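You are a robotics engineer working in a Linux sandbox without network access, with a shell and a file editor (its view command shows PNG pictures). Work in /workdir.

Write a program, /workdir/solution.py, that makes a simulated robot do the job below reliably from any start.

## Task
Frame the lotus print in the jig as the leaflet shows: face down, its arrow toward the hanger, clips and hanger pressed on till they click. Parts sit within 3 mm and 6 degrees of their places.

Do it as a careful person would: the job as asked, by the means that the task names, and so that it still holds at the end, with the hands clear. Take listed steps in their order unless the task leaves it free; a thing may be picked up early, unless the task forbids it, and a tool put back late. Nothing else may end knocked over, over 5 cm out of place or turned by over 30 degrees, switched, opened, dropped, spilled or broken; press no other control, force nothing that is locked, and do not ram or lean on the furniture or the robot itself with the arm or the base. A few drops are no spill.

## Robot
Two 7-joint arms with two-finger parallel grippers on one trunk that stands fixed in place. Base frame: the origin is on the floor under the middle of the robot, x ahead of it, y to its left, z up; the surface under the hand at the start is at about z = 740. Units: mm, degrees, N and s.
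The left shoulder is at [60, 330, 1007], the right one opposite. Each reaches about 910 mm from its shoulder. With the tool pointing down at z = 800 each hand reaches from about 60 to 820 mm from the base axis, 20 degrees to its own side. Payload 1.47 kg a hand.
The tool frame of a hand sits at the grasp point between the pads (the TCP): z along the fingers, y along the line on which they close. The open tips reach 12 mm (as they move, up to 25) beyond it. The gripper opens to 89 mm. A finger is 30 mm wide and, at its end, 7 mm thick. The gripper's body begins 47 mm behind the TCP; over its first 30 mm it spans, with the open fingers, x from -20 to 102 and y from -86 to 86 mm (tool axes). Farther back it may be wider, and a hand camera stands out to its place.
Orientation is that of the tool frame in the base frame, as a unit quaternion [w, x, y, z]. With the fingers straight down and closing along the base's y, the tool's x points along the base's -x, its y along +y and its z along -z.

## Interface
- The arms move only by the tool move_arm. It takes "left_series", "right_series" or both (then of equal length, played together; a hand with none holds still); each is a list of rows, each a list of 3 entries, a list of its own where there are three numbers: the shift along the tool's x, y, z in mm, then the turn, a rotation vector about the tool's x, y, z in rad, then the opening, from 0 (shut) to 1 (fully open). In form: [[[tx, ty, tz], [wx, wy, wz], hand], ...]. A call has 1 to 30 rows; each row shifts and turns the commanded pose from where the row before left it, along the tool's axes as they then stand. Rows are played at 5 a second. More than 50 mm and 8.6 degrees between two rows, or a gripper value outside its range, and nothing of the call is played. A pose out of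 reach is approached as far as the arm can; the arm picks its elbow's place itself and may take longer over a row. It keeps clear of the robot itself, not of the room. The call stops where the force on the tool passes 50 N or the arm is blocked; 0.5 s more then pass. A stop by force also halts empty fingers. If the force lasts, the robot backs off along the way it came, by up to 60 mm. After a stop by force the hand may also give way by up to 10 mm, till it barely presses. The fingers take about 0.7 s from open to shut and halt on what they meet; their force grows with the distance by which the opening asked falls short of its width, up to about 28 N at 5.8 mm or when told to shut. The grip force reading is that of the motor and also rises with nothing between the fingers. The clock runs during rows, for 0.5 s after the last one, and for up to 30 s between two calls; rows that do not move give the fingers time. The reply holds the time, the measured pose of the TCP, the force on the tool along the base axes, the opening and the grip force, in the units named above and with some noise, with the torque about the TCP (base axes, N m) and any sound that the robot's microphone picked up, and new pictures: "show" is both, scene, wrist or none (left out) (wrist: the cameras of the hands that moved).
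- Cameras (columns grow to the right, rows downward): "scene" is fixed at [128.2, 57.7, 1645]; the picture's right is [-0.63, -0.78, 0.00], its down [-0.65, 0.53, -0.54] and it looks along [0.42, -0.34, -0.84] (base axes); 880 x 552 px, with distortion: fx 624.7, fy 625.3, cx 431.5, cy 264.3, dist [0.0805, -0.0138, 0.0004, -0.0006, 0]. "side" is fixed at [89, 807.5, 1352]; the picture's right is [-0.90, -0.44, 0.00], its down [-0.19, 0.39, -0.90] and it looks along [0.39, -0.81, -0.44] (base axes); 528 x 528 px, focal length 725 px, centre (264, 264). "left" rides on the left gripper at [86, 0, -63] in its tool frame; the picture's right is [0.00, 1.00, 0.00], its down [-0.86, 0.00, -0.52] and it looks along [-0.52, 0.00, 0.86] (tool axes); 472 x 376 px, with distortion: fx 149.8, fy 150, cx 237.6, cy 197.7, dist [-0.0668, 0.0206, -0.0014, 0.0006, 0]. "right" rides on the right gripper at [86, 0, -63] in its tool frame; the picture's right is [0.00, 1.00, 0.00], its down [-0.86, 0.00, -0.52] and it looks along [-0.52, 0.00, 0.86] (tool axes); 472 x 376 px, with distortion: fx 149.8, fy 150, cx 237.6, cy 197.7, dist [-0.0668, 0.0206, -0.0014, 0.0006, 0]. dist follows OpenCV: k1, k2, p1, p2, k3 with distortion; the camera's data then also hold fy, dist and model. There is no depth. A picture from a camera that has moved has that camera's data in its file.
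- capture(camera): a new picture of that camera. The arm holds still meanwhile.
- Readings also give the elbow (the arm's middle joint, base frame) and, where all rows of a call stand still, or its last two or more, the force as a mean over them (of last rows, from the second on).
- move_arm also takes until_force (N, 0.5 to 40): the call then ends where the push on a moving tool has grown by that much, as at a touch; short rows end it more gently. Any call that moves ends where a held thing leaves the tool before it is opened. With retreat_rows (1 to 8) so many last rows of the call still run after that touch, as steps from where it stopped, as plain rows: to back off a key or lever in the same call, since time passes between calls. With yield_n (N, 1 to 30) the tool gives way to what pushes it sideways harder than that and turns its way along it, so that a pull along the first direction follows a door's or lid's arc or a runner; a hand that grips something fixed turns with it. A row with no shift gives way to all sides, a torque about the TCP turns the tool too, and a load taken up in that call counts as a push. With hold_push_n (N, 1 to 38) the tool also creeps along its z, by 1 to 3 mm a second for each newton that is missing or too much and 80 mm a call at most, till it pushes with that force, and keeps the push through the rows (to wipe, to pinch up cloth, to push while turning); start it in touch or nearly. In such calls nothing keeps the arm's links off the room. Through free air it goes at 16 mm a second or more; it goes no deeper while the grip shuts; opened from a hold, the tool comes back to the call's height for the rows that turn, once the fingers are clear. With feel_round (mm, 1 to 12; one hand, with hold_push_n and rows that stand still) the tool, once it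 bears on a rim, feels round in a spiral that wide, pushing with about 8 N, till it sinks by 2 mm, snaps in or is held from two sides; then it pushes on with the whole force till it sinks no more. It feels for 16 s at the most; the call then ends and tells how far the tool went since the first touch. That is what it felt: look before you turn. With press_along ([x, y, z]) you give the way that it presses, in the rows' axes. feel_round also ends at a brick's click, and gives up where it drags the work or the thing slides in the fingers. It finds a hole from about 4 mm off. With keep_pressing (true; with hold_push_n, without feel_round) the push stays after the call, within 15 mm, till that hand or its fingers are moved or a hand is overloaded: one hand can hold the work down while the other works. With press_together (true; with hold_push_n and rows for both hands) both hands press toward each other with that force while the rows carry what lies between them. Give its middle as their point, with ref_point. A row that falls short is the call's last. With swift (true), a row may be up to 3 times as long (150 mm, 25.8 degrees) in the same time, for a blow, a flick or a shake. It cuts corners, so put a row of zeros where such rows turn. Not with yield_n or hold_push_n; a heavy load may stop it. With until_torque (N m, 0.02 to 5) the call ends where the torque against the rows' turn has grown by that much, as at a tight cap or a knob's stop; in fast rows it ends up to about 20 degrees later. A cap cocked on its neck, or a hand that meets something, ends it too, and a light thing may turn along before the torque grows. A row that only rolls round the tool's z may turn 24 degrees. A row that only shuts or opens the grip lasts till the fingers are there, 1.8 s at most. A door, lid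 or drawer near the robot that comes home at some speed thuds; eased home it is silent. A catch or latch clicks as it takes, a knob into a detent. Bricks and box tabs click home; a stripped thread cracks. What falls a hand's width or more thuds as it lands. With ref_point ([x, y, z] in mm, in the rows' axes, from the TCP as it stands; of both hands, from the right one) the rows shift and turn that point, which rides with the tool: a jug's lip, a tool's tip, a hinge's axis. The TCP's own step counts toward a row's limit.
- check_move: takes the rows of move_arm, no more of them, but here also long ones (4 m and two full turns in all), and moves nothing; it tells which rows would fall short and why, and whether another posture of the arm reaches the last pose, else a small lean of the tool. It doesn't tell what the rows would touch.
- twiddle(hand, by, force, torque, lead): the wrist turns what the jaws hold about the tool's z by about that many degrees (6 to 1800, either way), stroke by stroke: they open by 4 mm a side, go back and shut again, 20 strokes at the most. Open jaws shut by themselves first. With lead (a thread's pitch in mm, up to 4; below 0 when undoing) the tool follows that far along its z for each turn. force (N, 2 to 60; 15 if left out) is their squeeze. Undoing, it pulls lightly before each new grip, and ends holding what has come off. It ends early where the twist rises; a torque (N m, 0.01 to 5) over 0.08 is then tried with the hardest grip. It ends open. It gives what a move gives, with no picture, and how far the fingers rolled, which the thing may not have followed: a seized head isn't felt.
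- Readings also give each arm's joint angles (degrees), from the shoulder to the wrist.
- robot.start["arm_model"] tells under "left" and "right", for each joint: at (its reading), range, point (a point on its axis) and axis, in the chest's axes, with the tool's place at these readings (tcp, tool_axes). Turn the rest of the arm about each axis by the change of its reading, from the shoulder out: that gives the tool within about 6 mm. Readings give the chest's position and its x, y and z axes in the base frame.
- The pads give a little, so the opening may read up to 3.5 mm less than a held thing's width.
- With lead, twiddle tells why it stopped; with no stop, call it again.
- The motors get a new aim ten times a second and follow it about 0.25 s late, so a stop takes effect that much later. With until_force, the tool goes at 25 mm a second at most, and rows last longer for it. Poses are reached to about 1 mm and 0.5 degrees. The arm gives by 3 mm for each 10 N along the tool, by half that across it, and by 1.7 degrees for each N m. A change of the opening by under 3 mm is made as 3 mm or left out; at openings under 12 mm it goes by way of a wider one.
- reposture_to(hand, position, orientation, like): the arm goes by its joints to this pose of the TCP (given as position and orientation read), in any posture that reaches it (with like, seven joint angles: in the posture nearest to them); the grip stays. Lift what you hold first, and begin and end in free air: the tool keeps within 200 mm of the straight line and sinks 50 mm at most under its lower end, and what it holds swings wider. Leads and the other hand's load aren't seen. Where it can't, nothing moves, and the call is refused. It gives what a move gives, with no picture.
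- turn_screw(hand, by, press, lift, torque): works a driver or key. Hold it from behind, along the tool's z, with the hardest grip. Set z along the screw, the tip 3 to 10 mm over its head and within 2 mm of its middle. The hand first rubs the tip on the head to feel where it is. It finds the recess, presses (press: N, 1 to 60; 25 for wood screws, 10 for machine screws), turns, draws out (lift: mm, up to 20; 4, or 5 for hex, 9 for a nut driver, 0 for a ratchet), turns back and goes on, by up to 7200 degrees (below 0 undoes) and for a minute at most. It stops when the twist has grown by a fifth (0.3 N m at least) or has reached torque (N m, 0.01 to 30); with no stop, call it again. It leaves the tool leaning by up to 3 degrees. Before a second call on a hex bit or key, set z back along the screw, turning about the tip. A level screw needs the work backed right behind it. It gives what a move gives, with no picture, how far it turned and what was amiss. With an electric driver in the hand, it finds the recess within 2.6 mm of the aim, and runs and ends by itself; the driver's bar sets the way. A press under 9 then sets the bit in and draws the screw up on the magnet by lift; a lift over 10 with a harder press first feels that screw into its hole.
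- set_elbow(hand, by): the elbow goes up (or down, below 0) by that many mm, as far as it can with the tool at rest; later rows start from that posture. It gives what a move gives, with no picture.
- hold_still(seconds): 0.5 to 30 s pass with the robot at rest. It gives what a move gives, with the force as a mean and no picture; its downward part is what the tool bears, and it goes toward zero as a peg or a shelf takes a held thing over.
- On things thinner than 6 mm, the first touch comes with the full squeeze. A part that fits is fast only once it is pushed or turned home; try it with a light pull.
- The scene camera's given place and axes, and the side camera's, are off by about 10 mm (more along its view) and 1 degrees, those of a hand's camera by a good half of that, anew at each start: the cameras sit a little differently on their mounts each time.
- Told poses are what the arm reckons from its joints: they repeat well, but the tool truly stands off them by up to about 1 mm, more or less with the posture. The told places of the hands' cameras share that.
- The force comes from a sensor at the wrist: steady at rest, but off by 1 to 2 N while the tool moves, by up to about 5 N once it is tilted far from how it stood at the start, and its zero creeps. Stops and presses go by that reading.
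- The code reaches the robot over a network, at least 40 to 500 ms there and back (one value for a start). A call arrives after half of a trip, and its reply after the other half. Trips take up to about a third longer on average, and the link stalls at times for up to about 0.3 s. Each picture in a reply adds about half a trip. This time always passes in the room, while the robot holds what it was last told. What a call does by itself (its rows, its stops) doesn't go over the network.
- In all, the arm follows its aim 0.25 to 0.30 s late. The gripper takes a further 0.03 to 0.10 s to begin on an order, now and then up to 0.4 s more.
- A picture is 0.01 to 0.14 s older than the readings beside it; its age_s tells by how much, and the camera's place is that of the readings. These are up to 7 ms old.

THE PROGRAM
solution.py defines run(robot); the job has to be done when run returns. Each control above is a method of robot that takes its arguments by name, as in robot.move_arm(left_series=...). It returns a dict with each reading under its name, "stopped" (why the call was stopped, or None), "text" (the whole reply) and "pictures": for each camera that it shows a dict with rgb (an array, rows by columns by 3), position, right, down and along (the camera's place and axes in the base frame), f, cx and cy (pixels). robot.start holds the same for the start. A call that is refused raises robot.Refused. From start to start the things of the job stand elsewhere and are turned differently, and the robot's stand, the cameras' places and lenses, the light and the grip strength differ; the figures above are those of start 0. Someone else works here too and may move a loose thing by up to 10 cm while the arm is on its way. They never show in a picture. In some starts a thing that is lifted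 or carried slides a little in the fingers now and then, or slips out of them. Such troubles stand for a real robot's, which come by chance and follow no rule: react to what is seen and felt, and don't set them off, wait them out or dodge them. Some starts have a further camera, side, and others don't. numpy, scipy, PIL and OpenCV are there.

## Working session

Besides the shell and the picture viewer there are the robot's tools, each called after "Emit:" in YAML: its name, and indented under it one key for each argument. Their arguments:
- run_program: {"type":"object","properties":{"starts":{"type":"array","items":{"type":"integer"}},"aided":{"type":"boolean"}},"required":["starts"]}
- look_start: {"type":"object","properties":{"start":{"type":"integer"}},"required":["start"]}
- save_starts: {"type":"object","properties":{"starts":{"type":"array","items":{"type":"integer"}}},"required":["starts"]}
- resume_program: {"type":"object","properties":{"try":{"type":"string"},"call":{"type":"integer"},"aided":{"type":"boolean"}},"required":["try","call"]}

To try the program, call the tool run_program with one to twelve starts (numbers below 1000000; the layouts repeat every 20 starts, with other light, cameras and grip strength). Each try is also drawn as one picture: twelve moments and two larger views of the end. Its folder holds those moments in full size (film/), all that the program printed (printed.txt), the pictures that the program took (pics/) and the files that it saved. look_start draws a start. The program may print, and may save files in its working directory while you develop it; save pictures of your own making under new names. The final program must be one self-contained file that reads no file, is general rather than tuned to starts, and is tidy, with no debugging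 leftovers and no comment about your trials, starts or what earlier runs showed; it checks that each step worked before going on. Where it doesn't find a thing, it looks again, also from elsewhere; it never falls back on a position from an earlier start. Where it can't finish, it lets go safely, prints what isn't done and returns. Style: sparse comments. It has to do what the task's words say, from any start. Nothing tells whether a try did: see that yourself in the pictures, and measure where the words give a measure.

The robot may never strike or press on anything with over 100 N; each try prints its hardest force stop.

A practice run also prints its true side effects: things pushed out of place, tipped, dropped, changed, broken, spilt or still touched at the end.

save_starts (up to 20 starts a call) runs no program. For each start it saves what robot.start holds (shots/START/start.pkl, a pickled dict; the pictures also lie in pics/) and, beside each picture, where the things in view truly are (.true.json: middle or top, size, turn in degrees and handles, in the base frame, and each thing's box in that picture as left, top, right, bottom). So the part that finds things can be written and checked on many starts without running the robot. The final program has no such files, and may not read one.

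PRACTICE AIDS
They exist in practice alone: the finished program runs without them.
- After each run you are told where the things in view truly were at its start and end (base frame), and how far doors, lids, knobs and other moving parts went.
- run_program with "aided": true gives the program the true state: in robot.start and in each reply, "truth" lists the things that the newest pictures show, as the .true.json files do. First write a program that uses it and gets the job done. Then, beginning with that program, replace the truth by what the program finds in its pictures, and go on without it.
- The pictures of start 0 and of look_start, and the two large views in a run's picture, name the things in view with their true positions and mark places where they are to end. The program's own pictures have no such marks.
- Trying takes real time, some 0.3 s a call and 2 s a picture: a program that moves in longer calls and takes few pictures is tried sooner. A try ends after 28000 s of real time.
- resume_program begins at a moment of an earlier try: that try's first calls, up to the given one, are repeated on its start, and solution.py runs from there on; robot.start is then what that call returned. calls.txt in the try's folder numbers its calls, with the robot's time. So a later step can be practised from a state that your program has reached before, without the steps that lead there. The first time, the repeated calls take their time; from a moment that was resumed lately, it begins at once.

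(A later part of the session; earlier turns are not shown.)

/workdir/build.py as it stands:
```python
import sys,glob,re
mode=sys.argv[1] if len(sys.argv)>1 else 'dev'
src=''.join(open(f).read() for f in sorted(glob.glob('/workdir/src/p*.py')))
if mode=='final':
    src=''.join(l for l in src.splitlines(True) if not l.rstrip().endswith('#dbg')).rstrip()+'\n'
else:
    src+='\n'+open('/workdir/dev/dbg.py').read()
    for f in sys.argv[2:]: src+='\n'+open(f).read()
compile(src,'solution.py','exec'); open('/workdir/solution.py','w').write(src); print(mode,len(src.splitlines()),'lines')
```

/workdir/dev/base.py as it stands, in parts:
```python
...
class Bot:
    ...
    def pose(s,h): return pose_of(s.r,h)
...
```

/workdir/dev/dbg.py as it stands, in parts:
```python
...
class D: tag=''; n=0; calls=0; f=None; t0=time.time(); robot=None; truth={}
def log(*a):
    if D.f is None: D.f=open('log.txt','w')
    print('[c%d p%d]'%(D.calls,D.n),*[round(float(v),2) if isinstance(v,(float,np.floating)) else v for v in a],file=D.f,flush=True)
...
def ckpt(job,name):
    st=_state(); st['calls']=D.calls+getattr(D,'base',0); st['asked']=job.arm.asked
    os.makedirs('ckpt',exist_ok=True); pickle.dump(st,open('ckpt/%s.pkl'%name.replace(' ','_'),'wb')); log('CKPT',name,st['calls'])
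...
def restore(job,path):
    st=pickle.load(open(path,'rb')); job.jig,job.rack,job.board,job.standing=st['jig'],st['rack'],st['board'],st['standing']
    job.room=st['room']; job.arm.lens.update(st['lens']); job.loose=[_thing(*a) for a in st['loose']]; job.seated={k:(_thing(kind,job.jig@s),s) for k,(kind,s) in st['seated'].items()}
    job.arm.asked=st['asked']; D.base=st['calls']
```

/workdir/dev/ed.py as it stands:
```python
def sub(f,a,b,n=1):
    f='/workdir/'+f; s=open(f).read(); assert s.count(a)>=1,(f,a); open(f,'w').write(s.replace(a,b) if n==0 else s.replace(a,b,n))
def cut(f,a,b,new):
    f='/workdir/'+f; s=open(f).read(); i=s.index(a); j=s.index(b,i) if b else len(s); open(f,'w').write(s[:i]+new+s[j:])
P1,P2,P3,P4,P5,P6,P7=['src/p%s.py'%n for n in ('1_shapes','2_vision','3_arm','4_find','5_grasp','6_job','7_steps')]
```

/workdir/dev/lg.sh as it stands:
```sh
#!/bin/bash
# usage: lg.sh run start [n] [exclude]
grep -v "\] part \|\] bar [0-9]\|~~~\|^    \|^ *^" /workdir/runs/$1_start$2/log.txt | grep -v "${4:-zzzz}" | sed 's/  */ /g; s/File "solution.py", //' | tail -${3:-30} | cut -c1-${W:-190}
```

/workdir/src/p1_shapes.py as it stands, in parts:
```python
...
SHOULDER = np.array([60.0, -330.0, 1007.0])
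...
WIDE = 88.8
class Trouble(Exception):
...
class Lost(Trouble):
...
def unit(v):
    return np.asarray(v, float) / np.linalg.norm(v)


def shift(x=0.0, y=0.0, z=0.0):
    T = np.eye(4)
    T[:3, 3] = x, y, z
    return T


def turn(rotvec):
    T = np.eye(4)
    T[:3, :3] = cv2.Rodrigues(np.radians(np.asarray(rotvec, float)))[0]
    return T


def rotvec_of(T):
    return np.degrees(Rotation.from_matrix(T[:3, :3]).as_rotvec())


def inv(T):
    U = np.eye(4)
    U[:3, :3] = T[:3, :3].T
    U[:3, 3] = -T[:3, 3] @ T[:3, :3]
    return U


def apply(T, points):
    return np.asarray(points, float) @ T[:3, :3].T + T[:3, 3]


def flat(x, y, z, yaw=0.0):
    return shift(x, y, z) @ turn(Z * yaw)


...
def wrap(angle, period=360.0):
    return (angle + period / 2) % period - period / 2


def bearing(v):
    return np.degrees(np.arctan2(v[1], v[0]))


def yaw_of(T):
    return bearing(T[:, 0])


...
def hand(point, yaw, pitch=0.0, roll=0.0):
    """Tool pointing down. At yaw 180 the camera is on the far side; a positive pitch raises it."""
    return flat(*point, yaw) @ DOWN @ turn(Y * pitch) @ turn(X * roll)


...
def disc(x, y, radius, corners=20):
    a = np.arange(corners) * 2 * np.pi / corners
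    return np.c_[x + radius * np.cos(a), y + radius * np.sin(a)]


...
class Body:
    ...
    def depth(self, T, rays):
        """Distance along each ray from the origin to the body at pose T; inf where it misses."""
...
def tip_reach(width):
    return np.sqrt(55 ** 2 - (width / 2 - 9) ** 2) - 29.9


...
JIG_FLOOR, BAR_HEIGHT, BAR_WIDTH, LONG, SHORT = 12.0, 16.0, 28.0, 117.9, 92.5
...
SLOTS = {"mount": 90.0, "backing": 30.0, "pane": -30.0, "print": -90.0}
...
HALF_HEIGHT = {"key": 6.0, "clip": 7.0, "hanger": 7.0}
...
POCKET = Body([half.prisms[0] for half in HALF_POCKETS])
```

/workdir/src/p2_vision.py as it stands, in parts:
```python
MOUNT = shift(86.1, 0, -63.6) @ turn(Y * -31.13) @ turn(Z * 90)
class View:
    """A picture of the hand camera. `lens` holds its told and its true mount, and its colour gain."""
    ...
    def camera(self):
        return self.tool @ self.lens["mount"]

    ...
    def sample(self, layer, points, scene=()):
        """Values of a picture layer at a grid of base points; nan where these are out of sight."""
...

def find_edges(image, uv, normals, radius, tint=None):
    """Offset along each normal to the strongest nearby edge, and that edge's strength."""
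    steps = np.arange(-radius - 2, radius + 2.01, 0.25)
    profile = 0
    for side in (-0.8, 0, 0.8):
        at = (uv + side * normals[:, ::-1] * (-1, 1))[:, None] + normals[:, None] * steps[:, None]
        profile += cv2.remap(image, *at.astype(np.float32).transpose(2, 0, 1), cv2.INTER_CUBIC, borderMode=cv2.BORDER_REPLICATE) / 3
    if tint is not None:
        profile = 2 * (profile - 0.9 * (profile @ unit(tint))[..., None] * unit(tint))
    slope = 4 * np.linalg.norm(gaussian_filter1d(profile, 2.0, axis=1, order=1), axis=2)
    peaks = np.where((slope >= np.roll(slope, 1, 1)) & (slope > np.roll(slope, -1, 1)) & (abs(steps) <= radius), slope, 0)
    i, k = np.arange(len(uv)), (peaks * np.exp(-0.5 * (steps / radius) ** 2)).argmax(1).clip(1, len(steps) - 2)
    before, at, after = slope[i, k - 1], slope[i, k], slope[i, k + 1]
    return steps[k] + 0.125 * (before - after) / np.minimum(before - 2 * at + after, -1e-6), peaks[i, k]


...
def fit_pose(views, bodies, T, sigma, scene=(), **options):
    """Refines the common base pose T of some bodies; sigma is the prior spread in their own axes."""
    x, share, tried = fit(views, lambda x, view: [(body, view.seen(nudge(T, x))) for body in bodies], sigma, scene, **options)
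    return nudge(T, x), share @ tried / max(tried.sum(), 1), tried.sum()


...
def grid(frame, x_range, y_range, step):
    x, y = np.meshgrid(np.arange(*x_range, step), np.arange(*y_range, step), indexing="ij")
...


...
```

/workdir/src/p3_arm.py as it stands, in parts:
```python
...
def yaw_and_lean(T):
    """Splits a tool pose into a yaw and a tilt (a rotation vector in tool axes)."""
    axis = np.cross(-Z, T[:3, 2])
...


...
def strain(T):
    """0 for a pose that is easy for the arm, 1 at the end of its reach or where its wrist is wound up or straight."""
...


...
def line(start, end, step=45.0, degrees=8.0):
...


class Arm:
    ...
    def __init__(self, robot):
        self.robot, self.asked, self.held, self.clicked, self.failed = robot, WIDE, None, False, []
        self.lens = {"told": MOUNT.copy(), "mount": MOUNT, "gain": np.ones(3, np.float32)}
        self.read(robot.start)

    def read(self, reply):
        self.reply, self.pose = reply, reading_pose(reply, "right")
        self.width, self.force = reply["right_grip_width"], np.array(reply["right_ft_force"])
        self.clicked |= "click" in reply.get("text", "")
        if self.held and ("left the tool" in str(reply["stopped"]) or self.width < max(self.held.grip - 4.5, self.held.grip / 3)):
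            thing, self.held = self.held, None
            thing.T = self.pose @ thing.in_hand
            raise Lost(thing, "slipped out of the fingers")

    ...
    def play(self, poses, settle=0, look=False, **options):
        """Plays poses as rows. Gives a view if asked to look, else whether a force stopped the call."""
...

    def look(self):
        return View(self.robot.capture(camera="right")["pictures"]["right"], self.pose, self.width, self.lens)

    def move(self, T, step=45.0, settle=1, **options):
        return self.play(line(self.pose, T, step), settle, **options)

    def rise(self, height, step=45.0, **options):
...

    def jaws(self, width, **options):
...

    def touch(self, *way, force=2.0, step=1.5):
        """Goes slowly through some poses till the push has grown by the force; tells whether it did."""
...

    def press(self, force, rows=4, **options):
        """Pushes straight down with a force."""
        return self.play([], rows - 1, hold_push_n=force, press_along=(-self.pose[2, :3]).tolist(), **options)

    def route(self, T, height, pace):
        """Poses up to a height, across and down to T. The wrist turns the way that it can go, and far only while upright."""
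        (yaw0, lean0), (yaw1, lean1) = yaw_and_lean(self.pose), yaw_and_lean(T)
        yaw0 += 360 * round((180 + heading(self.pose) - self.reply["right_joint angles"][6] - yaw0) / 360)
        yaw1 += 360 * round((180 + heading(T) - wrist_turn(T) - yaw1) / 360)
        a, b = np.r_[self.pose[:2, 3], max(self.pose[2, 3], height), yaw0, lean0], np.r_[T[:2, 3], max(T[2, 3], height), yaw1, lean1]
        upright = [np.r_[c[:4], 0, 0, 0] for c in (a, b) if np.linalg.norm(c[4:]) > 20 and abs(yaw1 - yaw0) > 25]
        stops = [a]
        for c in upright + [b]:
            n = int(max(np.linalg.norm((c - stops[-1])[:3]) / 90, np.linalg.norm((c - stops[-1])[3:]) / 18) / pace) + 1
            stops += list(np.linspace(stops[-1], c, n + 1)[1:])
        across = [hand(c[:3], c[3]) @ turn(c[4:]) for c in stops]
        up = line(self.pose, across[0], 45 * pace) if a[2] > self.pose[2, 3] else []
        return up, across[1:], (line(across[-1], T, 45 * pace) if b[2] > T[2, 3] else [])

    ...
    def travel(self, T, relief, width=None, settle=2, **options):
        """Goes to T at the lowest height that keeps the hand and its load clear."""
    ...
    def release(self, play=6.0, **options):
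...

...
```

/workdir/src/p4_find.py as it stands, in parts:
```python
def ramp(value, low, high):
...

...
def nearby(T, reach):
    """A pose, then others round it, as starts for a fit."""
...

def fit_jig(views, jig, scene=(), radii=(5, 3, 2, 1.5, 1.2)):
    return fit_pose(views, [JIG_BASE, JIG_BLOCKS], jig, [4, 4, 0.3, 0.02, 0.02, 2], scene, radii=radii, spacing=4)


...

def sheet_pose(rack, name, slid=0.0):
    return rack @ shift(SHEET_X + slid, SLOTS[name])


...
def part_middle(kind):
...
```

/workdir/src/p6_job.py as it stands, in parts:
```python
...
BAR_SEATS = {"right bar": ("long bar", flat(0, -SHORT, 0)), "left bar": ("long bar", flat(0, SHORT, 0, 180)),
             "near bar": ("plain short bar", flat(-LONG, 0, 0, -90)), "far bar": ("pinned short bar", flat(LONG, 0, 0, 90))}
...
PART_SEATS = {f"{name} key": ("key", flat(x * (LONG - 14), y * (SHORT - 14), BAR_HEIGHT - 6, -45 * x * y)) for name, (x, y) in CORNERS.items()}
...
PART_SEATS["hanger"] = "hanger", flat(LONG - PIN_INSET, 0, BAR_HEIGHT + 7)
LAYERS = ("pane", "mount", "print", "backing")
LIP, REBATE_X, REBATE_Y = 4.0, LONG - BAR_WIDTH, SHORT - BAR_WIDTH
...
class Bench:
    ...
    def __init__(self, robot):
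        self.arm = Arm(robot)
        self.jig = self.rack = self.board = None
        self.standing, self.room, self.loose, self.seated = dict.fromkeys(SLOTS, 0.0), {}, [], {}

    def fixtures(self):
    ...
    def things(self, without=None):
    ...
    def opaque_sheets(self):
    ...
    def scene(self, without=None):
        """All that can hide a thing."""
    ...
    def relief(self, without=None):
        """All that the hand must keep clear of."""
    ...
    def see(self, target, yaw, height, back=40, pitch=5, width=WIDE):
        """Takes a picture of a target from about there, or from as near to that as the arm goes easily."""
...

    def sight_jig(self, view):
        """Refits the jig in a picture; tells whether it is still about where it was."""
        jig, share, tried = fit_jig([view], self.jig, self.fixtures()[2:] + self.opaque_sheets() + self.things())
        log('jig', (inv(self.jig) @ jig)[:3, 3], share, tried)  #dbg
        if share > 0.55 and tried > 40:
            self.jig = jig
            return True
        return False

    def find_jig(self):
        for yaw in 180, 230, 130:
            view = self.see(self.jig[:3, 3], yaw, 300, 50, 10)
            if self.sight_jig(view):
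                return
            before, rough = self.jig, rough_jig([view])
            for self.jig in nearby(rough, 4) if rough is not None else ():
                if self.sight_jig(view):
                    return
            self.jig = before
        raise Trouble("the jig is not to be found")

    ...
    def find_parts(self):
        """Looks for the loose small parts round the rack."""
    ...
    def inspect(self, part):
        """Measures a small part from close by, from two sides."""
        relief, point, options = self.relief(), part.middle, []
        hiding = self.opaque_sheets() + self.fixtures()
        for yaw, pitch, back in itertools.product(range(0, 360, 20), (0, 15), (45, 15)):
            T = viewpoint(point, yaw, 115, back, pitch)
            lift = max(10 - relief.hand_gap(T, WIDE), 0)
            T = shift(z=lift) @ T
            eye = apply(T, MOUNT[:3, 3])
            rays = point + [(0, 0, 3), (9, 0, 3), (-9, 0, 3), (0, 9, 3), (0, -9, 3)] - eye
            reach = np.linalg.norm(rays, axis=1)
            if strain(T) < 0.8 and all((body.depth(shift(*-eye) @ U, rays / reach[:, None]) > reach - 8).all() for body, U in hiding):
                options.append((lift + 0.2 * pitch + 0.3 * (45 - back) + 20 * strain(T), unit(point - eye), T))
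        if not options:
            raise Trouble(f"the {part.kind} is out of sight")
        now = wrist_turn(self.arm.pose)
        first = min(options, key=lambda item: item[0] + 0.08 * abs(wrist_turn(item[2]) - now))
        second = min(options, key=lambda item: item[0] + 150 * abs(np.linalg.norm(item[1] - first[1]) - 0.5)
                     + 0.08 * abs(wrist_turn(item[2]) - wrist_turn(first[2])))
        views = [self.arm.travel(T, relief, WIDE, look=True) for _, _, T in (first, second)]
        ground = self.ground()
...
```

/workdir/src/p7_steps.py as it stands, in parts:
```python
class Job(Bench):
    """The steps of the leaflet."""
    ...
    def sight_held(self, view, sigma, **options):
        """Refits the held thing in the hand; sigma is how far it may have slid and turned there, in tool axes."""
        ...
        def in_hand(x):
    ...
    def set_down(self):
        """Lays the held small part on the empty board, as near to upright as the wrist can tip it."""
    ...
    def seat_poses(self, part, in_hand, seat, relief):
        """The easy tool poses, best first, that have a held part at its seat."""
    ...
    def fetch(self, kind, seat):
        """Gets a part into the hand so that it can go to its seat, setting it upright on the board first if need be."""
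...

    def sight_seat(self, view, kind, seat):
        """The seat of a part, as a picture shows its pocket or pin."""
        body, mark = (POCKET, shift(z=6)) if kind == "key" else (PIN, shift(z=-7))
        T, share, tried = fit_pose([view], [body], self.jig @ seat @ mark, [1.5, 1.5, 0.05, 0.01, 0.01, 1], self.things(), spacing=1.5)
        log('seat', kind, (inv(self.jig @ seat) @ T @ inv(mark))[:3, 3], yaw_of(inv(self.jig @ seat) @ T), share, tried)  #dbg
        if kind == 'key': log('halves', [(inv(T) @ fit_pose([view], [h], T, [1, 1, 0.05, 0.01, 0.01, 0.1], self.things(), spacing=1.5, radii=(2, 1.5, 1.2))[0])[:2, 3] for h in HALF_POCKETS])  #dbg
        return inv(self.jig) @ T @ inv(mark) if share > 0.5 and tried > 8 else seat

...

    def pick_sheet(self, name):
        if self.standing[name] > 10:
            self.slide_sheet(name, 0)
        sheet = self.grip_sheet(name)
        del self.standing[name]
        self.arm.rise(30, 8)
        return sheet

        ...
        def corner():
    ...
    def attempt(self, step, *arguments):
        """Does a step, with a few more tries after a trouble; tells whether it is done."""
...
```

```bash
cd /workdir && cp -r src src_ctx5 && cat > dev/e1.py <<'EOF'
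exec(open('/workdir/dev/ed.py').read())
sub(P3,'''self.clicked |= "click" in reply.get("text", "")''','''self.clicked |= any(sound in str(reply.get("heard")) for sound in ("snap", "click"))''')
cut(P3,'    def look(self):','    def move(','''    def look(self):
        reply = self.robot.capture(camera="right")
        self.clicked |= "snap" in str(reply.get("heard"))
        return View(reply["pictures"]["right"], self.pose, self.width, self.lens)

''')
cut(P3,'    def press(self, force','    def route(','''    def push(self, limit, zero):
        """Pushes straight down, little by little, till a click or the force limit; then eases off."""
        inward = unit((SHOULDER - self.pose[:3, 3]) * (1, 1, 0))
        for _ in range(int(limit / 3)):
            load = self.force - zero
            if self.clicked or load[2] > limit:
                break
            self.move(shift(*0.13 * load * (1, 1, 0) + 0.5 * inward - 1.7 * Z) @ self.pose)
            log('push', self.pose[:3, 3], self.force - zero, self.clicked)  #dbg
        load = self.force - zero
        self.move(shift(*load * (0.13, 0.13, 0.27)) @ self.pose)

''')
sub(P2,'''def find_edges(''','''def in_sight(eye, points, scene):
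    """Whether no body of a scene hides any of the points from an eye."""
    reach = np.linalg.norm(points - eye, axis=1)
    return all((body.depth(shift(*-eye) @ T, (points - eye) / reach[:, None]) > reach - 8).all() for body, T in scene)


def find_edges(''')
cut(P6,'            rays = point + [(0, 0, 3)','                options.append((lift + 0.2','''            if strain(T) < 0.8 and in_sight(eye, point + [(0, 0, 3), (9, 0, 3), (-9, 0, 3), (0, 9, 3), (0, -9, 3)], hiding):
''')
sub(P4,'''def sheet_pose(''','''def find_pin(view, foot, scene):
    """Where a brass pin stands near a point on a bar, or None."""
    points = grid(shift(*foot + 2.2 * Z), (-8, 8.1), (-8, 8.1), 0.25)
    patch = view.sample(view.image, points, scene)
    if np.isnan(patch).mean() > 0.5:
        return None
    yellow = np.nan_to_num(patch / np.nanmedian(patch, (0, 1)) @ (0.5, 0.5, -1)).astype(np.float32)
    layer = (cv2.GaussianBlur(yellow, (0, 0), 6) - cv2.GaussianBlur(yellow, (0, 0), 14))[8:-8, 8:-8]
    points = points[8:-8, 8:-8] - 2.2 * Z
    near = np.linalg.norm(points - points[np.unravel_index(layer.argmax(), layer.shape)], axis=-1) < 3
    log('pin', layer.max())  #dbg
    return np.average(points[near], 0, np.maximum(layer - 0.8 * layer.max(), 0)[near]) if layer.max() > 0.08 else None


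def find_pocket(view, T, scene):
    """Pose of a key's pocket that is about at T, or None."""
    fits = [fit_pose([view], [POCKET], start, [1.5, 1.5, 0.05, 0.01, 0.01, 0.5], scene, radii=(2.5, 2, 1.5, 1.2), spacing=1.5) for start in nearby(T, 1.2)]
    T, share, tried = max(fits, key=lambda item: item[1])
    log('pocket', share, tried)  #dbg
    return T if share > 0.55 and tried > 15 else None


def likeliest_spot(centre, dabs):
    """Where a hole near a centre is most likely hit, given the spots tried and whether each was a hit."""
    spots = grid(shift(), (-6, 6), (-4, 4), 0.1)[..., :2]
    belief = sum(weight * np.exp(-0.5 * (((spots - centre) / spread) ** 2).sum(-1)) for weight, spread in ((17, (0.7, 0.45)), (1, (1.8, 1.0))))
    for spot, hit in dabs:
        chance = 0.9 * ramp(-np.linalg.norm(spots - spot, axis=-1), -0.7, -0.3)
        belief *= chance + 0.002 if hit else 1 - chance
    return spots[np.unravel_index(cv2.GaussianBlur(belief, (0, 0), 3.5).argmax(), belief.shape)]


def sheet_pose(''')
cut(P6,'    def sight_jig(self, view):','    def find_jig(','''    def sight_jig(self, view):
        """Refits the jig in a picture; tells whether it is still about where it was."""
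        for radii in (2, 1.5, 1.2), (5, 3, 2, 1.5, 1.2):
            jig, share, tried = fit_jig([view], self.jig, self.fixtures()[2:] + self.opaque_sheets() + self.things(), radii)
            log('jig', (inv(self.jig) @ jig)[:3, 3], share, tried)  #dbg
            if share > (0.8 if radii[0] == 2 else 0.55) and tried > 40:
                self.jig = jig
                return True
        return False

''')
sub(P4,'def fit_jig(views, jig, scene=(), radii=(5, 3, 2, 1.5, 1.2)):','def fit_jig(views, jig, scene, radii):')
cut(P7,'    def sight_seat(self','    def pick_sheet(','''    def aim_part(self, seat):
        """Shows the camera the held part over its seat; gives that seat, as seen, and the tool pose that has the part in it."""
        arm, part = self.arm, self.arm.held
        key = part.kind == "key"
        mark = shift(z=6 if key else -7)
        for _ in range(2):
            poses = self.seat_poses(part, part.in_hand, seat, self.relief())
            if not poses:
                break
            around = apply(self.jig @ seat @ mark, 1.2 * POCKET.corners if key else np.c_[disc(0, 0, 5.5, 8), np.full(8, 3)])
            for back, height in (0, 26), (7, 26), (7, 33), (14, 33), (20, 40):
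                T = shift(*height * Z - back * unit(poses[0][:3, 0] * (1, 1, 0))) @ poses[0]
                if in_sight(apply(T, MOUNT[:3, 3]), around, [(part.body, T @ part.in_hand)]):
                    break
            view = arm.travel(T, self.relief(), look=True)
            if not self.sight_held(view, [1.5, 0.4, 0.01, 0.01, 0.01, 0.3 if key else 3], spacing=1.5):
                break
            if key:
                found = find_pocket(view, self.jig @ seat @ mark, self.things())
            else:
                found = find_pin(view, apply(self.jig @ seat, mark[:3, 3]), [(part.body, part.T)])
                found = None if found is None else flat(*found, yaw_of(self.jig @ seat))
            if found is not None:
                log('seat', part.kind, back, height, (inv(self.jig @ seat) @ found @ inv(mark))[:3, 3], yaw_of(inv(self.jig @ seat) @ found))  #dbg
                goals = [found @ inv(mark) @ turn(Z * flip) @ inv(part.in_hand) for flip in (0, 180)]
                return inv(self.jig) @ found @ inv(mark), min(goals, key=lambda T: np.linalg.norm(rotvec_of(inv(arm.pose) @ T)))
            self.find_jig()
        return None, None

    def feel_in(self, goal):
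        """Dabs the held part down round a tool pose till it sinks into its pocket or onto its pin; tells whether it did."""
        arm, part = self.arm, self.arm.held
        key = part.kind == "key"
        rim, sunk = (11.6, 3.5) if key else (4.5, 2.3)
        sight = apply(goal, MOUNT[:3, 3]) - apply(goal, part.in_hand[:3, 3])
        level, slant = flat(*goal[:3, 3], bearing(sight)), np.hypot(*sight[:2]) / sight[2]
        arm.move(shift(z=rim + 9) @ goal, 10, 2)
        arm.zero, arm.clicked = arm.force, False
        top, dabs = rim, []
        for _ in range(20):
            # What is lower in the hand than it was taken to be is also farther from the camera.
            slid = np.array([0.85 * slant * (top - rim), 0])
            spot = likeliest_spot(np.mean(self.offsets[key], 0) + slid, [(dab[:2], dab[2] < top - sunk) for dab in dabs])
            T = shift(*level[:3, :2] @ spot) @ goal
            arm.touch(shift(z=top + 2.5) @ T, shift(z=top - rim - 1) @ T, force=3, step=1.2)
            dabs.append(apply(inv(level), arm.pose[:3, 3]))
            log('dab', part.kind, spot, dabs[-1], arm.force - arm.zero, arm.reply['right_moment'])  #dbg
            if dabs[-1][2] < top - sunk:
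                self.offsets[key].append(dabs[-1][:2] - slid)
                log('entered', part.kind, len(dabs), dabs[-1], top, slant, yaw_and_lean(goal))  #dbg
                return True
            top = max(dab[2] for dab in dabs[-4:])
            arm.rise(top + 3 - dabs[-1][2], settle=0)
        return False

    def feel_height(self, point, yaw=180, above=14):
        """Lowers the shut fingers on a point of the jig; gives how far above it they touch."""
        arm, T = self.arm, self.jig @ hand(np.asarray(point) + Z * tip_reach(0), yaw)
        arm.travel(shift(z=above) @ T, self.relief(), 0, 2)
        arm.zero = arm.force
        arm.touch(shift(z=-4) @ T)
        return arm.pose[2, 3] - T[2, 3]

    def drag(self, *steps):
        """Presses the fingertips on what they touch and draws it along, by steps in the jig's axes."""
        arm = self.arm
        poses = [shift(z=min(0.3 * (arm.force - arm.zero)[2] - 2, 0)) @ arm.pose]
        for step in steps:
            poses += line(poses[-1], shift(*self.jig[:3, :2] @ step) @ poses[-1], 1.5)
        arm.play(poses, 1)
        log('dragged', steps, arm.force - arm.zero)  #dbg
        arm.rise(14, 5, settle=0)

    def square_frame(self):
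        """Closes the mitres by drawing the bars into the jig's near right corner."""
        for name, steps in (("right bar", [(-3.5, -3.5)]), ("near bar", [(-3.5, -3.5)]), ("right bar", [(-2, -2)]),
                            ("far bar", [(1, -3.5), (-4.5, -1.5)]), ("left bar", [(-3.5, 1), (-1.5, -4.5)])):
            seat = BAR_SEATS[name][1]
            self.feel_height(apply(seat, (26 * (name == "far bar"), 13, BAR_HEIGHT)), 180 if name in ("left bar", "right bar") else 90 + 180 * (name == "near bar"), 9)
            self.drag(*steps)
        view = self.see(self.jig[:3, 3], 180, 230, 20, 5)
        self.sight_jig(view)
        for name, (bar, _) in self.seated.items(): log('squared', name, (inv(self.jig) @ fit_pose([view], [bar.body], bar.T, [2, 2, 0.1, 0.1, 0.1, 1], self.scene(bar))[0] - BAR_SEATS[name][1])[:2, 3]) if name in BAR_SEATS else 0  #dbg
        for name, (_, seat) in BAR_SEATS.items():
            self.seated[name] = self.seated[name][0], CLOSED @ seat

    def sight_part(self, part, seat):
        """Measures a part that should be in its seat, from two sides; gives its pose in the seat's axes, or None."""
        along = yaw_of(self.jig @ seat)
        views = [self.see(apply(self.jig @ seat, part_middle(part.kind)), yaw, 105, 25, 10)
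                 for yaw in sorted((along + 45 + 90 * np.arange(4)) % 360, key=lambda yaw: abs(yaw - 180))[:2]]
        fits = [fit_pose(views, [part.body], self.jig @ seat @ turn(Z * yaw), [1.5, 1.5, 0.5, 0.3, 0.3, 6], self.scene(part), spacing=1.5) for yaw in (0, 7, -7)]
        T, share, _ = max(fits, key=lambda item: item[1])
        log('seated', part.kind, (inv(self.jig @ seat) @ T)[:3, 3], rotvec_of(inv(self.jig @ seat) @ T), share, _, [(round(yaw_of(inv(self.jig @ seat) @ f[0]), 1), round(f[1], 2)) for f in fits])  #dbg
        return inv(self.jig @ seat) @ T if share > 0.45 else None

    def twist(self, part, seat, angle):
        """Turns a clip or the hanger on its pin."""
        arm = self.arm
        yaw = min(yaw_of(self.jig @ seat) + 180 * np.arange(2), key=lambda yaw: strain(hand(apply(self.jig, seat[:3, 3]), yaw)) + abs(wrap(yaw - 180)) / 900)
        T = hand(apply(self.jig @ seat, (0, 0, tip_reach(14) - 2)), yaw)
        arm.travel(shift(z=22) @ T, self.relief(), 26)
        arm.touch(T, force=3, step=3)
        arm.jaws(0)
        arm.play(line(arm.pose, arm.pose @ turn(Z * -angle), degrees=3), 1)
        log('twisted', angle, arm.width, arm.force, arm.reply['right_moment'])  #dbg
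        arm.jaws(26)
        arm.rise(25, 12, settle=0)

    def seat_part(self, name):
        arm, (kind, seat) = self.arm, PART_SEATS[name]
        seat = CLOSED @ seat
        part = arm.held or self.fetch(kind, seat)
        for _ in range(2):
            seen, goal = self.aim_part(seat)
            if goal is not None and self.feel_in(goal):
                break
        else:
            self.set_down()
            if kind == "key":
                self.square_frame()
            raise Trouble(f"the {kind} does not find its place")
        if kind != "key":
            arm.push(22, arm.zero)
        arm.release(7)
        arm.rise(25, 10, settle=0)
        part.T, top = self.jig @ seen, apply(seen, (0, 0, HALF_HEIGHT[kind]))
        if not arm.clicked:
            height = self.feel_height(top, above=16)
            log('height', name, height)  #dbg
            if kind != "key" or height > 1:
                before = arm.pose[2, 3]
                arm.push(12 if kind == "key" else 30, arm.zero)
                height += arm.pose[2, 3] - before
            arm.rise(25, 12, settle=0)
            if not (abs(height) < 2.2 if kind == "key" else arm.clicked):
                raise Lost(part, "has not gone home")
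        self.loose.remove(part)
        self.seated[name] = part, seen

''')
sub(P6,'LAYERS = (','CLOSED = shift(-1, -1)\nLAYERS = (')
sub(P6,'''self.standing, self.room, self.loose, self.seated = dict.fromkeys(SLOTS, 0.0), {}, [], {}''','''self.standing, self.room, self.loose, self.seated = dict.fromkeys(SLOTS, 0.0), {}, [], {}
        self.offsets = {True: [(0, 0)] * 3, False: [(-1, 0)] * 3}''')
EOF
python3 dev/e1.py && cat > dev/r5.py <<'EOF'
def run(robot):
    job=Job(robot); arm=job.arm
    restore(job,'/workdir/runs/012_start24/ckpt/near_right_clip.pkl')
    try:
        for n in [n for n in PART_SEATS if 'key' not in n]:
            ckpt(job,n)
            if n=='near right clip': job.find_parts()
            if not job.attempt(job.seat_part,n): break
            part,seen=job.seated[n]
            D_=job.sight_part(part,seen)
            log('TRUTH',[(t['name'],t.get('middle'),t.get('turned'),t.get('turn')) for t in D.truth if 'clip' in t['name'] or 'hanger' in t['name'] or 'jig' in t['name']],yaw_of(job.jig))
            if n in('near right clip','hanger'):
                job.twist(part,seen,10)
                job.sight_part(part,seen)
                log('TRUTH',[(t['name'],t.get('middle'),t.get('turned'),t.get('turn')) for t in D.truth if 'clip' in t['name'] or 'hanger' in t['name']])
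    except Exception as e:
        log(traceback.format_exc()); print(repr(e))
    log('real',time.time()-D.t0)
EOF
sed -i 's/CLOSED = shift(-1, -1)/CLOSED = shift(-1, -1)/' src/p6_job.py; python3 build.py dev dev/r5.py; python3 -c "
import json;print(json.load(open('/workdir/shots/0/'+[f for f in __import__('os').listdir('/workdir/shots/0') if f.endswith('true.json')][0]))) " 2>&1 | cut -c1-600; ls shots/0 shots/0/*|head -20
```

```text
dev 1939 lines
Traceback (most recent call last):
  File "<string>", line 2, in <module>
    import json;print(json.load(open('/workdir/shots/0/'+[f for f in __import__('os').listdir('/workdir/shots/0') if f.endswith('true.json')][0])))
                                                         ~~~~~~~~~~~~~~~~~~~~~~~~~~~~~~~~~~~~~~~~~~~~~~~~~~~~~~~~~~~~~~~~~~~~~~~~~~~~~~~~~~~~^^^
IndexError: list index out of range
shots/0/start.pkl

shots/0:
pics
start.pkl

shots/0/pics:
000_left.json
000_left.png
000_left.true.json
000_right.json
000_right.png
000_right.true.json
000_scene.json
000_scene.png
000_scene.true.json
000_side.json
000_side.png
000_side.true.json
```

```bash
cd /workdir && cut -c1-700 shots/0/pics/000_right.true.json | head -30; grep -n "arm.press\|\.press(" src/*.py; python3 - <<'EOF'
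exec(open('/workdir/dev/ed.py').read())
sub(P3,'''self.robot, self.asked, self.held, self.clicked, self.failed = robot, WIDE, None, False, []''','''self.robot, self.asked, self.held, self.clicked, self.failed, self.zero = robot, WIDE, None, False, [], np.zeros(3)''')
EOF
```

```text
{"time_s": 0.0, "things": [{"name": "green framing jig", "centre": [558.0, -240.0, 750.0], "size": [223.0, 274.0, 20.0], "yaw": -90.0, "tilt": 0, "foot_top_z": [740.0, 760.0], "box": [275, 136, 376, 224]}, {"name": "long frame bar", "centre": [594.0, 140.0, 756.0], "size": [236.0, 34.0, 21.0], "yaw": -2.0, "tilt": 0, "foot_top_z": [746.0, 767.0], "box": [403, 158, 468, 227]}, {"name": "pinned short frame bar", "centre": [592.0, 74.0, 756.0], "size": [185.0, 34.0, 21.0], "yaw": -2.0, "tilt": 0, "foot_top_z": [746.0, 767.0], "box": [389, 168, 435, 221]}, {"name": "long frame bar", "centre": [513.0, 6.0, 756.0], "size": [236.0, 34.0, 21.0], "yaw": -1.0, "tilt": 0, "foot_top_z": [746.0, 767.0], 
```

```bash
cd /workdir && cat >> dev/dbg.py <<'EOF'
def truth(*names):
    T=D.truth['things'] if isinstance(D.truth,dict) else D.truth
    return [(t['name'],t['centre'],t['yaw'],t['tilt']) for t in T if any(n in t['name'] for n in names)]
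EOF
python3 - <<'EOF'
import re
s=open('/workdir/dev/r5.py').read()
s=re.sub(r"log\('TRUTH',.*\n","log('TRUTH',truth('clip','hanger','jig'),yaw_of(job.jig))\n",s)
open('/workdir/dev/r5.py','w').write(s)
EOF
python3 build.py dev dev/r5.py
```

```text
dev 1942 lines
```

Emit:
resume_program:
  try: "012_start24"
  call: 251
  aided: true

```text
start 24: the program ran to its end; ended at 938 s after 235 calls; force stops 0; side effects: none; picture: runs/015_start24/film.png
truly, at the start (base frame, mm): green framing jig middle [508.0, -190.0, 750.0], turned -90.0 degrees; long frame bar middle [497.0, 191.0, 756.0], turned -8.0 degrees; pinned short frame bar middle [488.0, 126.0, 756.0], turned -8.0 degrees; long frame bar middle [478.0, 61.0, 756.0], turned -8.0 degrees; plain short frame bar middle [469.0, -5.0, 754.0], turned -8.0 degrees; clear pane middle [568.0, -497.0, 812.0], turned 90.0 degrees; cream window mount middle [568.0, -377.0, 811.0], turned 90.0 degrees; lotus print middle [568.0, -557.0, 811.0], turned 90.0 degrees; brown backing board middle [568.0, -435.0, 811.0], turned 175.0 degrees; red dovetail key middle [354.0, -377.0, 754.0], turned 135.0 degrees; red dovetail key middle [371.0, -331.0, 746.0], turned -16.0 degrees; red dovetail key middle [452.0, -331.0, 746.0], turned -175.0 degrees; red dovetail key middle [388.0, -543.0, 754.0], turned 11.0 degrees; black frame clip middle [354.0, -418.0, 755.0], turned -156.0 degrees; black frame clip middle [576.0, -408.0, 755.0], turned 84.0 degrees; black frame clip middle [448.0, -468.0, 755.0], turned -159.0 degrees
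truly, at the end (base frame, mm): green framing jig middle [509.0, -190.0, 750.0], turned -90.0 degrees; long frame bar middle [509.0, -113.0, 762.0], turned -180.0 degrees; pinned short frame bar middle [610.0, -189.0, 762.0], turned 90.0 degrees; long frame bar middle [509.0, -265.0, 762.0], turned 0.0 degrees; plain short frame bar middle [406.0, -189.0, 760.0], turned -90.0 degrees; brown backing board middle [509.0, -190.0, 765.0], turned -90.0 degrees; red dovetail key middle [612.0, -110.0, 762.0], turned -46.0 degrees; red dovetail key middle [404.0, -268.0, 762.0], turned -44.0 degrees; red dovetail key middle [614.0, -267.0, 762.0], turned 46.0 degrees; red dovetail key middle [404.0, -111.0, 762.0], turned 43.0 degrees; black frame clip middle [464.0, -256.0, 775.0], turned -1.0 degrees; black frame clip middle [553.0, -123.0, 775.0], turned 179.0 degrees; black frame clip middle [464.0, -123.0, 775.0], turned -177.0 degrees; black frame clip middle [554.0, -255.0, 775.0], turned 0.0 degrees; brass picture hanger middle [620.0, -189.0, 775.0], turned 90.0 degrees; framing parts board middle [508.0, -467.0, 755.0], turned -90.0 degrees
far left clip the clip slipped out of the fingers
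far left clip the clip has something in its way
```

```bash
cd /workdir; W=260 dev/lg.sh 015 24 300 "pinch\|last look\|rack\|take\|jig \[" | cut -c1-250
```

```text
[c0 p0] CKPT near right clip 251
[c14 p10] in hand clip [ 0.35 0.02 0. 0. -0. -2.07] [0.77] [47.]
[c14 p10] pin 0.17
[c14 p10] seat clip 0 26 [-0.26 -0.78 -0. ] -0.0
[c16 p10] dab clip [-1. 0.] [-0.88 -0.66 4.2 ] [0.1 0.1 0.1] [0.07, -0.06, 0.0]
[c18 p10] dab clip [-1.4 0.1] [-1.84 0.31 5.1 ] [-0.1 0.1 -0.1] [0.07, -0.1, 0.0]
[c20 p10] dab clip [-0.4 0.1] [-0.64 0.01 4.4 ] [ 0.2 -0.1 -0.1] [0.08, -0.03, 0.0]
[c22 p10] dab clip [0.1 0. ] [-0.2 -0.23 1.7 ] [0.3 0.1 0.3] [0.07, -0.04, 0.0]
[c22 p10] entered clip 4 [-0.2 -0.23 1.7 ] 5.1 0.98 (np.float64(-151.91656634128938), array([-0., -0., -0.]))
[c23 p10] push [ 463.1 -265.5 800.1] [-1.6 -0.2 4.2] False
[c24 p10] push [ 463.1 -265.4 800.1] [-1.3 -0.7 6.1] False
[c25 p10] push [ 463.2 -265.5 800. ] [-2.3 0.4 9.8] False
[c26 p10] push [ 463.2 -265.5 799.8] [-2.8 -0.4 13.6] False
[c27 p10] push [ 463. -265.4 798.8] [-1.9 -1. 13.3] True
[c32 p12] seated clip [ 0.46 -0.16 0.63] [ 0.01 -0.09 -2.03] 0.9 181.0 [(np.float64(-2.0), np.float64(0.88)), (np.float64(-1.9), np.float64(0.88)), (np.float64(-2.0), np.float64(0.9))]
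[c32 p12] TRUTH [('green framing jig', [508.0, -190.0, 750.0], -90.0, 0), ('black frame clip', [464.0, -257.0, 775.0], -2.0, 0), ('black frame clip', [576.0, -408.0, 755.0], 84.0, 0), ('black frame clip', [448.0, -468.0, 755.0], -159.0, 0), ('black f
[c37 p12] twisted 10 13.7 [-0.7 -0.8 0.5] [0.05, -0.09, -0.16]
[c41 p14] seated clip [ 0.8 -0.29 0.88] [ 0.12 -0.04 -1.31] 0.88 186.0 [(np.float64(-1.3), np.float64(0.88)), (np.float64(-1.2), np.float64(0.87)), (np.float64(-1.3), np.float64(0.88))]
[c41 p14] TRUTH [('green framing jig', [508.0, -190.0, 750.0], -90.0, 0), ('black frame clip', [464.0, -256.0, 775.0], -1.0, 0), ('black frame clip', [576.0, -408.0, 755.0], 84.0, 0), ('black frame clip', [448.0, -468.0, 755.0], -159.0, 0), ('black f
[c41 p14] CKPT near left clip 292
[c48 p18] in hand clip [-0.68 -0.17 0. 0. -0. 1.91] [0.94] [34.]
[c48 p18] pin 0.2
[c48 p18] seat clip 0 26 [-1.32 0.08 0. ] -0.0
[c50 p18] dab clip [-0.9 -0.1] [-1.25 0.03 4.67] [-0.1 -0.4 0.4] [0.09, -0.11, -0.01]
[c52 p18] dab clip [-0.4 -0.1] [-0.01 -0.04 1.17] [ 0.1 -0.2 0.6] [0.05, -0.11, 0.0]
[c52 p18] entered clip 2 [-0.01 -0.04 1.17] 4.67 1.0 (np.float64(-162.93096769777256), array([-0., 0., -0.]))
[c53 p18] push [ 463.8 -114.2 800.1] [-0.4 0.3 3.9] False
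[c54 p18] push [ 463.8 -114.2 800. ] [ 0. -0.2 5.4] False
[c55 p18] push [ 463.9 -114.2 799.9] [-1.2 -1.3 9.4] False
[c56 p18] push [ 464. -114.2 799.8] [-0.9 -0.9 12.4] False
[c57 p18] push [ 464. -114.1 799.8] [-1.7 -1.4 14.2] False
[c58 p18] push [ 463.9 -114.1 798.7] [-0.9 -1. 15.7] True
[c63 p20] seated clip [-0.29 0.4 0.72] [ 0.05 -0.1 2.97] 0.89 181.0 [(np.float64(3.0), np.float64(0.88)), (np.float64(3.1), np.float64(0.88)), (np.float64(3.0), np.float64(0.89))]
[c63 p20] TRUTH [('green framing jig', [508.0, -190.0, 750.0], -90.0, 0), ('black frame clip', [464.0, -256.0, 775.0], -1.0, 0), ('black frame clip', [576.0, -408.0, 755.0], 84.0, 0), ('black frame clip', [464.0, -123.0, 775.0], -177.0, 0), ('black f
[c63 p20] CKPT far right clip 314
[c70 p24] in hand clip [ 0.47 -0.02 0. -0. -0. -0.83] [0.77] [35.]
[c70 p24] pin 0.22
[c70 p24] seat clip 0 26 [ 1.2 -0.4 0. ] -0.0
[c72 p24] dab clip [-0.8 -0.1] [-0.05 0.24 5.16] [ 0.3 -0.3 0.2] [0.07, -0.15, -0.01]
[c74 p24] dab clip [-0.6 -0.2] [-0.18 0.31 5.26] [0. 0.1 0.6] [0.07, -0.14, -0.01]
[c76 p24] dab clip [-0.6 -0.3] [-0.42 0.45 5.26] [0. 0.4 0.4] [0.03, -0.16, -0.01]
[c78 p24] dab clip [-0.4 -0.4] [-0. -0.68 4.56] [0.2 0. 0.3] [0.09, -0.12, 0.0]
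[c80 p24] dab clip [-0.9 -0.2] [-0.86 -0.19 5.26] [ 0.3 -0.1 0.5] [0.09, -0.15, 0.0]
[c82 p24] dab clip [ 0.7 -0.1] [0.9 0.2 5.16] [-0.2 0.2 0.5] [0.05, -0.16, 0.01]
[c84 p24] dab clip [ 0.6 -0.4] [ 0.58 -0.52 1.46] [0.2 0.1 0.8] [0.07, -0.14, 0.0]
[c84 p24] entered clip 7 [ 0.58 -0.52 1.46] 5.26 0.98 (np.float64(164.32227284944798), array([ 0., -0., -0.]))
[c85 p24] push [ 553.4 -263.6 800.4] [ 0.4 -0.4 3.7] False
[c86 p24] push [ 553.4 -263.6 800.3] [0.3 0.7 4.9] False
[c87 p24] push [ 553.5 -263.7 800.2] [-1.6 0.3 8.6] False
[c88 p24] push [ 553.5 -263.7 800.1] [-1.6 -0.2 11.9] False
[c89 p24] push [ 553.5 -263.6 800.1] [-0.8 -0.6 12.8] False
[c90 p24] push [ 553.2 -263.8 799.3] [-1.7 0.3 15. ] True
[c95 p26] seated clip [-0.15 -0.57 0.76] [ 0.08 -0.05 -0.14] 0.86 184.0 [(np.float64(-0.0), np.float64(0.85)), (np.float64(0.1), np.float64(0.85)), (np.float64(-0.1), np.float64(0.86))]
[c95 p26] TRUTH [('green framing jig', [509.0, -190.0, 750.0], -90.0, 0), ('black frame clip', [464.0, -256.0, 775.0], -1.0, 0), ('black frame clip', [576.0, -408.0, 755.0], 84.0, 0), ('black frame clip', [464.0, -123.0, 775.0], -177.0, 0), ('black f
[c95 p26] CKPT far left clip 346
[c101 p29] Traceback (most recent call last):
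 line 1858, in attempt
 line 1735, in seat_part
 line 1617, in fetch
 line 595, in move
 line 1908, in _play2
 line 578, in play
 line 568, in call
 line 564, in read
<run_path>.Lost: the clip slipped out of the fingers

[c109 p35] Traceback (most recent call last):
 line 1858, in attempt
 line 1735, in seat_part
 line 1616, in fetch
<run_path>.Lost: the clip has something in its way

[c120 p42] in hand clip [-0.64 -0.09 0. 0. -0. 0.55] [0.82] [22.]
[c120 p42] pin 0.14
[c120 p42] seat clip 0 26 [-1.01 2.06 -0. ] -0.0
[c122 p42] dab clip [-0.7 -0.1] [-0.37 -0.47 4.73] [0.1 0.1 0.2] [0.12, -0.17, -0.05]
[c124 p42] dab clip [-0.9 0. ] [-1. 0.45 4.93] [-0.1 0.2 0.5] [0.1, -0.18, -0.05]
[c126 p42] dab clip [0.1 0.1] [-0.35 -0.11 4.53] [-0.2 0.3 0.3] [0.1, -0.18, -0.05]
[c128 p42] dab clip [ 0.4 -0.1] [1.11 0.37 4.53] [-0.2 0. -0.1] [0.12, -0.18, -0.04]
[c130 p42] dab clip [ 0.4 -0.1] [ 0.33 -0.3 4.73] [0.1 0.2 0.3] [0.13, -0.17, -0.05]
[c132 p42] dab clip [-1.2 -0.3] [-1.22 -0.59 4.63] [0.1 0.4 0.4] [0.1, -0.19, -0.04]
[c134 p42] dab clip [-0. 0.5] [-0.11 -0.32 4.73] [-0.1 0.3 0.3] [0.09, -0.18, -0.04]
[c136 p42] dab clip [-1.5 0. ] [-1.42 0.78 4.73] [0. 0.4 0.1] [0.09, -0.19, -0.04]
[c138 p42] dab clip [-0. 0.5] [-0.05 0.18 4.83] [0. 0.4 0.2] [0.1, -0.19, -0.04]
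[c140 p42] dab clip [-1.5 -0.1] [-1.72 -0.31 4.83] [ 0.1 0.1 -0.2] [0.13, -0.16, -0.05]
[c142 p42] dab clip [-1. -0.1] [-0.87 -0.4 4.83] [-0.1 -0.1 0.4] [0.14, -0.18, -0.05]
[c144 p42] dab clip [-0.1 0.7] [0.56 0.52 4.23] [-0.1 0.1 0.1] [0.12, -0.18, -0.05]
[c146 p42] dab clip [ 0.8 -0.6] [ 0.6 -1.18 4.73] [0.1 0.1 0.1] [0.12, -0.17, -0.05]
[c148 p42] dab clip [-0.4 0.7] [-0.67 1.09 4.83] [0.3 0. 0.2] [0.14, -0.16, -0.05]
[c150 p42] dab clip [-0.4 -1.1] [-0.96 -1.25 4.73] [-0.1 0.2 0.4] [0.1, -0.17, -0.05]
[c152 p42] dab clip [ 1. -0.4] [1.02 0.32 4.23] [0.2 0.2 0. ] [0.11, -0.16, -0.04]
[c154 p42] dab clip [ 1. -0.5] [ 0.53 -0.65 4.83] [0.3 0.3 0.2] [0.11, -0.16, -0.05]
[c156 p42] dab clip [-1.7 0.2] [-1.67 0.41 4.63] [0.1 0.4 0.2] [0.09, -0.15, -0.05]
[c158 p42] dab clip [-0.3 0.6] [-0.3 0.84 4.43] [ 0.1 0.3 -0.1] [0.1, -0.17, -0.04]
[c160 p42] dab clip [-0.2 -1.1] [ 0.56 -1.32 4.63] [0.5 0.4 0.1] [0.09, -0.12, -0.03]
[c162 p43] in hand clip [-0.34 0.06 0. 0. -0. -1.08] [0.9] [21.]
[c162 p43] pin 0.16
[c162 p43] seat clip 0 26 [-1.75 1.54 0. ] -0.0
[c164 p43] dab clip [-0.7 -0.1] [-1.1 0.09 4.66] [-0.1 0.1 0.3] [0.11, -0.18, -0.05]
[c166 p43] dab clip [-0.3 -0.2] [-0.43 0.13 4.16] [-0.4 0.1 -0.1] [0.13, -0.18, -0.05]
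[c168 p43] dab clip [-0.2 -0.5] [-0.42 -0.67 4.66] [-0.3 0.1 0.1] [0.12, -0.2, -0.06]
[c170 p43] dab clip [ 0.3 -0.1] [ 0.03 -0.06 4.16] [ 0. -0.3 0. ] [0.16, -0.14, -0.06]
[c172 p43] dab clip [-1.3 -0.5] [-1.24 -1.04 4.86] [-0.1 -0.2 0. ] [0.15, -0.14, -0.05]
[c174 p43] dab clip [ 0.6 -0.3] [1.46 0.08 4.56] [0.1 0.2 0.3] [0.11, -0.15, -0.04]
[c176 p43] dab clip [ 0.6 -0.3] [-0.5 -0.72 4.66] [-0.4 0.1 0.4] [0.1, -0.18, -0.04]
[c178 p43] dab clip [ 0.6 -0.3] [0.6 0.16 4.26] [-0.4 -0.2 0.3] [0.07, -0.2, -0.05]
[c180 p43] dab clip [-1.6 -0.2] [-2.36 -0.54 4.56] [-0.3 0. 0.2] [0.14, -0.19, -0.05]
[c182 p43] dab clip [-1.5 -0.2] [-1.54 0.06 4.46] [0. 0.4 0.1] [0.07, -0.15, -0.04]
[c184 p43] dab clip [ 0.5 -0.6] [ 0.66 -1.32 4.46] [-0.1 0.1 0.2] [0.11, -0.15, -0.05]
[c186 p43] dab clip [-0.6 0.7] [-0.99 1.08 4.26] [-0.2 0.3 0. ] [0.11, -0.15, -0.05]
[c188 p43] dab clip [-1.3 -0.5] [-1.55 -0.53 4.56] [ 0.1 -0.1 0.1] [0.15, -0.13, -0.05]
[c190 p43] dab clip [ 0.4 -0.6] [ 0.34 -0.58 4.76] [-0.2 -0.2 0.2] [0.15, -0.16, -0.06]
[c192 p43] dab clip [-0.1 0.7] [-0.01 0.61 1.06] [-0.4 0.2 0.4] [0.1, -0.2, -0.05]
[c192 p43] entered clip 15 [-0.01 0.61 1.06] 4.76 0.69 (np.float64(-30.382495863002475), array([ 0.11, 12. , -0. ]))
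[c193 p43] push [ 550.8 -112.2 803.8] [-0.6 -0.6 3.4] False
[c194 p43] push [ 550.8 -112.2 803.7] [-0.3 0.1 4.7] False
[c195 p43] push [ 550.9 -112.2 803.6] [-1.9 -0.5 8.5] False
[c196 p43] push [ 550.8 -112.3 803.6] [-0.8 0.1 9.3] False
[c197 p43] push [ 550.9 -112.3 803.4] [-1.9 -0.5 12.9] False
[c198 p43] push [ 550.5 -112.5 802.4] [-1.2 -0.8 14.3] True
[c203 p45] seated clip [ 0.11 -0.74 0.87] [-0.05 -0.13 -1.42] 0.88 178.0 [(np.float64(-1.4), np.float64(0.88)), (np.float64(-1.1), np.float64(0.88)), (np.float64(-1.4), np.float64(0.88))]
[c203 p45] TRUTH [('green framing jig', [509.0, -190.0, 750.0], -90.0, 0), ('black frame clip', [464.0, -256.0, 775.0], -2.0, 0), ('black frame clip', [554.0, -123.0, 775.0], 179.0, 0), ('black frame clip', [464.0, -123.0, 775.0], -177.0, 0), ('black
[c203 p45] CKPT hanger 454
[c210 p49] in hand hanger [-0.67 -0.15 0. -0. -0. 0.95] [0.77] [94.]
[c210 p49] pin 0.21
[c210 p49] seat hanger 20 40 [0.28 1.35 0. ] 0.0
[c212 p49] dab hanger [-0.6 0. ] [-0.96 0.31 5.95] [0.3 0.1 0.2] [0.1, -0.06, -0.01]
[c214 p49] dab hanger [0.6 0. ] [ 0.95 -0.34 2.35] [0.4 0.2 0.6] [0.07, -0.05, -0.01]
[c214 p49] entered hanger 2 [ 0.95 -0.34 2.35] 5.95 0.98 (np.float64(166.1092946515308), array([0., 0., 0.]))
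[c215 p49] push [ 609.2 -189.2 801.8] [-0.9 -0.4 3.6] False
[c216 p49] push [ 609.1 -189.2 801.7] [0.1 0.1 4.5] False
[c217 p49] push [ 609.2 -189.3 801.7] [-1.4 -0.2 7.6] False
[c218 p49] push [ 609.3 -189.2 801.6] [-1.5 -0.8 10.4] False
[c219 p49] push [ 609.1 -189.3 801.6] [ 0.2 0.1 11. ] False
[c220 p49] push [ 609.2 -189.2 801.4] [-1.2 -0.4 14.2] False
[c221 p49] push [ 608.9 -189.3 800.6] [ 0.3 -0.6 13.7] True
[c226 p51] seated hanger [ 0.61 -0.17 1.52] [-0.04 -0.15 0.08] 0.77 299.0 [(np.float64(0.5), np.float64(0.74)), (np.float64(1.0), np.float64(0.7)), (np.float64(0.1), np.float64(0.77))]
[c226 p51] TRUTH [('green framing jig', [509.0, -190.0, 750.0], -90.0, 0), ('black frame clip', [464.0, -256.0, 775.0], -2.0, 0), ('black frame clip', [554.0, -123.0, 775.0], 179.0, 0), ('black frame clip', [464.0, -123.0, 775.0], -177.0, 0), ('black
[c231 p51] twisted 10 13.7 [-0.5 -0.9 0.8] [0.11, -0.07, -0.1]
[c235 p53] seated hanger [0.69 0.1 1.26] [-0. -0.09 0.33] 0.79 296.0 [(np.float64(0.5), np.float64(0.78)), (np.float64(0.6), np.float64(0.79)), (np.float64(0.3), np.float64(0.79))]
[c235 p53] TRUTH [('green framing jig', [509.0, -190.0, 750.0], -90.0, 0), ('black frame clip', [464.0, -256.0, 775.0], -1.0, 0), ('black frame clip', [553.0, -123.0, 775.0], 179.0, 0), ('black frame clip', [464.0, -123.0, 775.0], -177.0, 0), ('black
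[c235 p53] real 614.15
```

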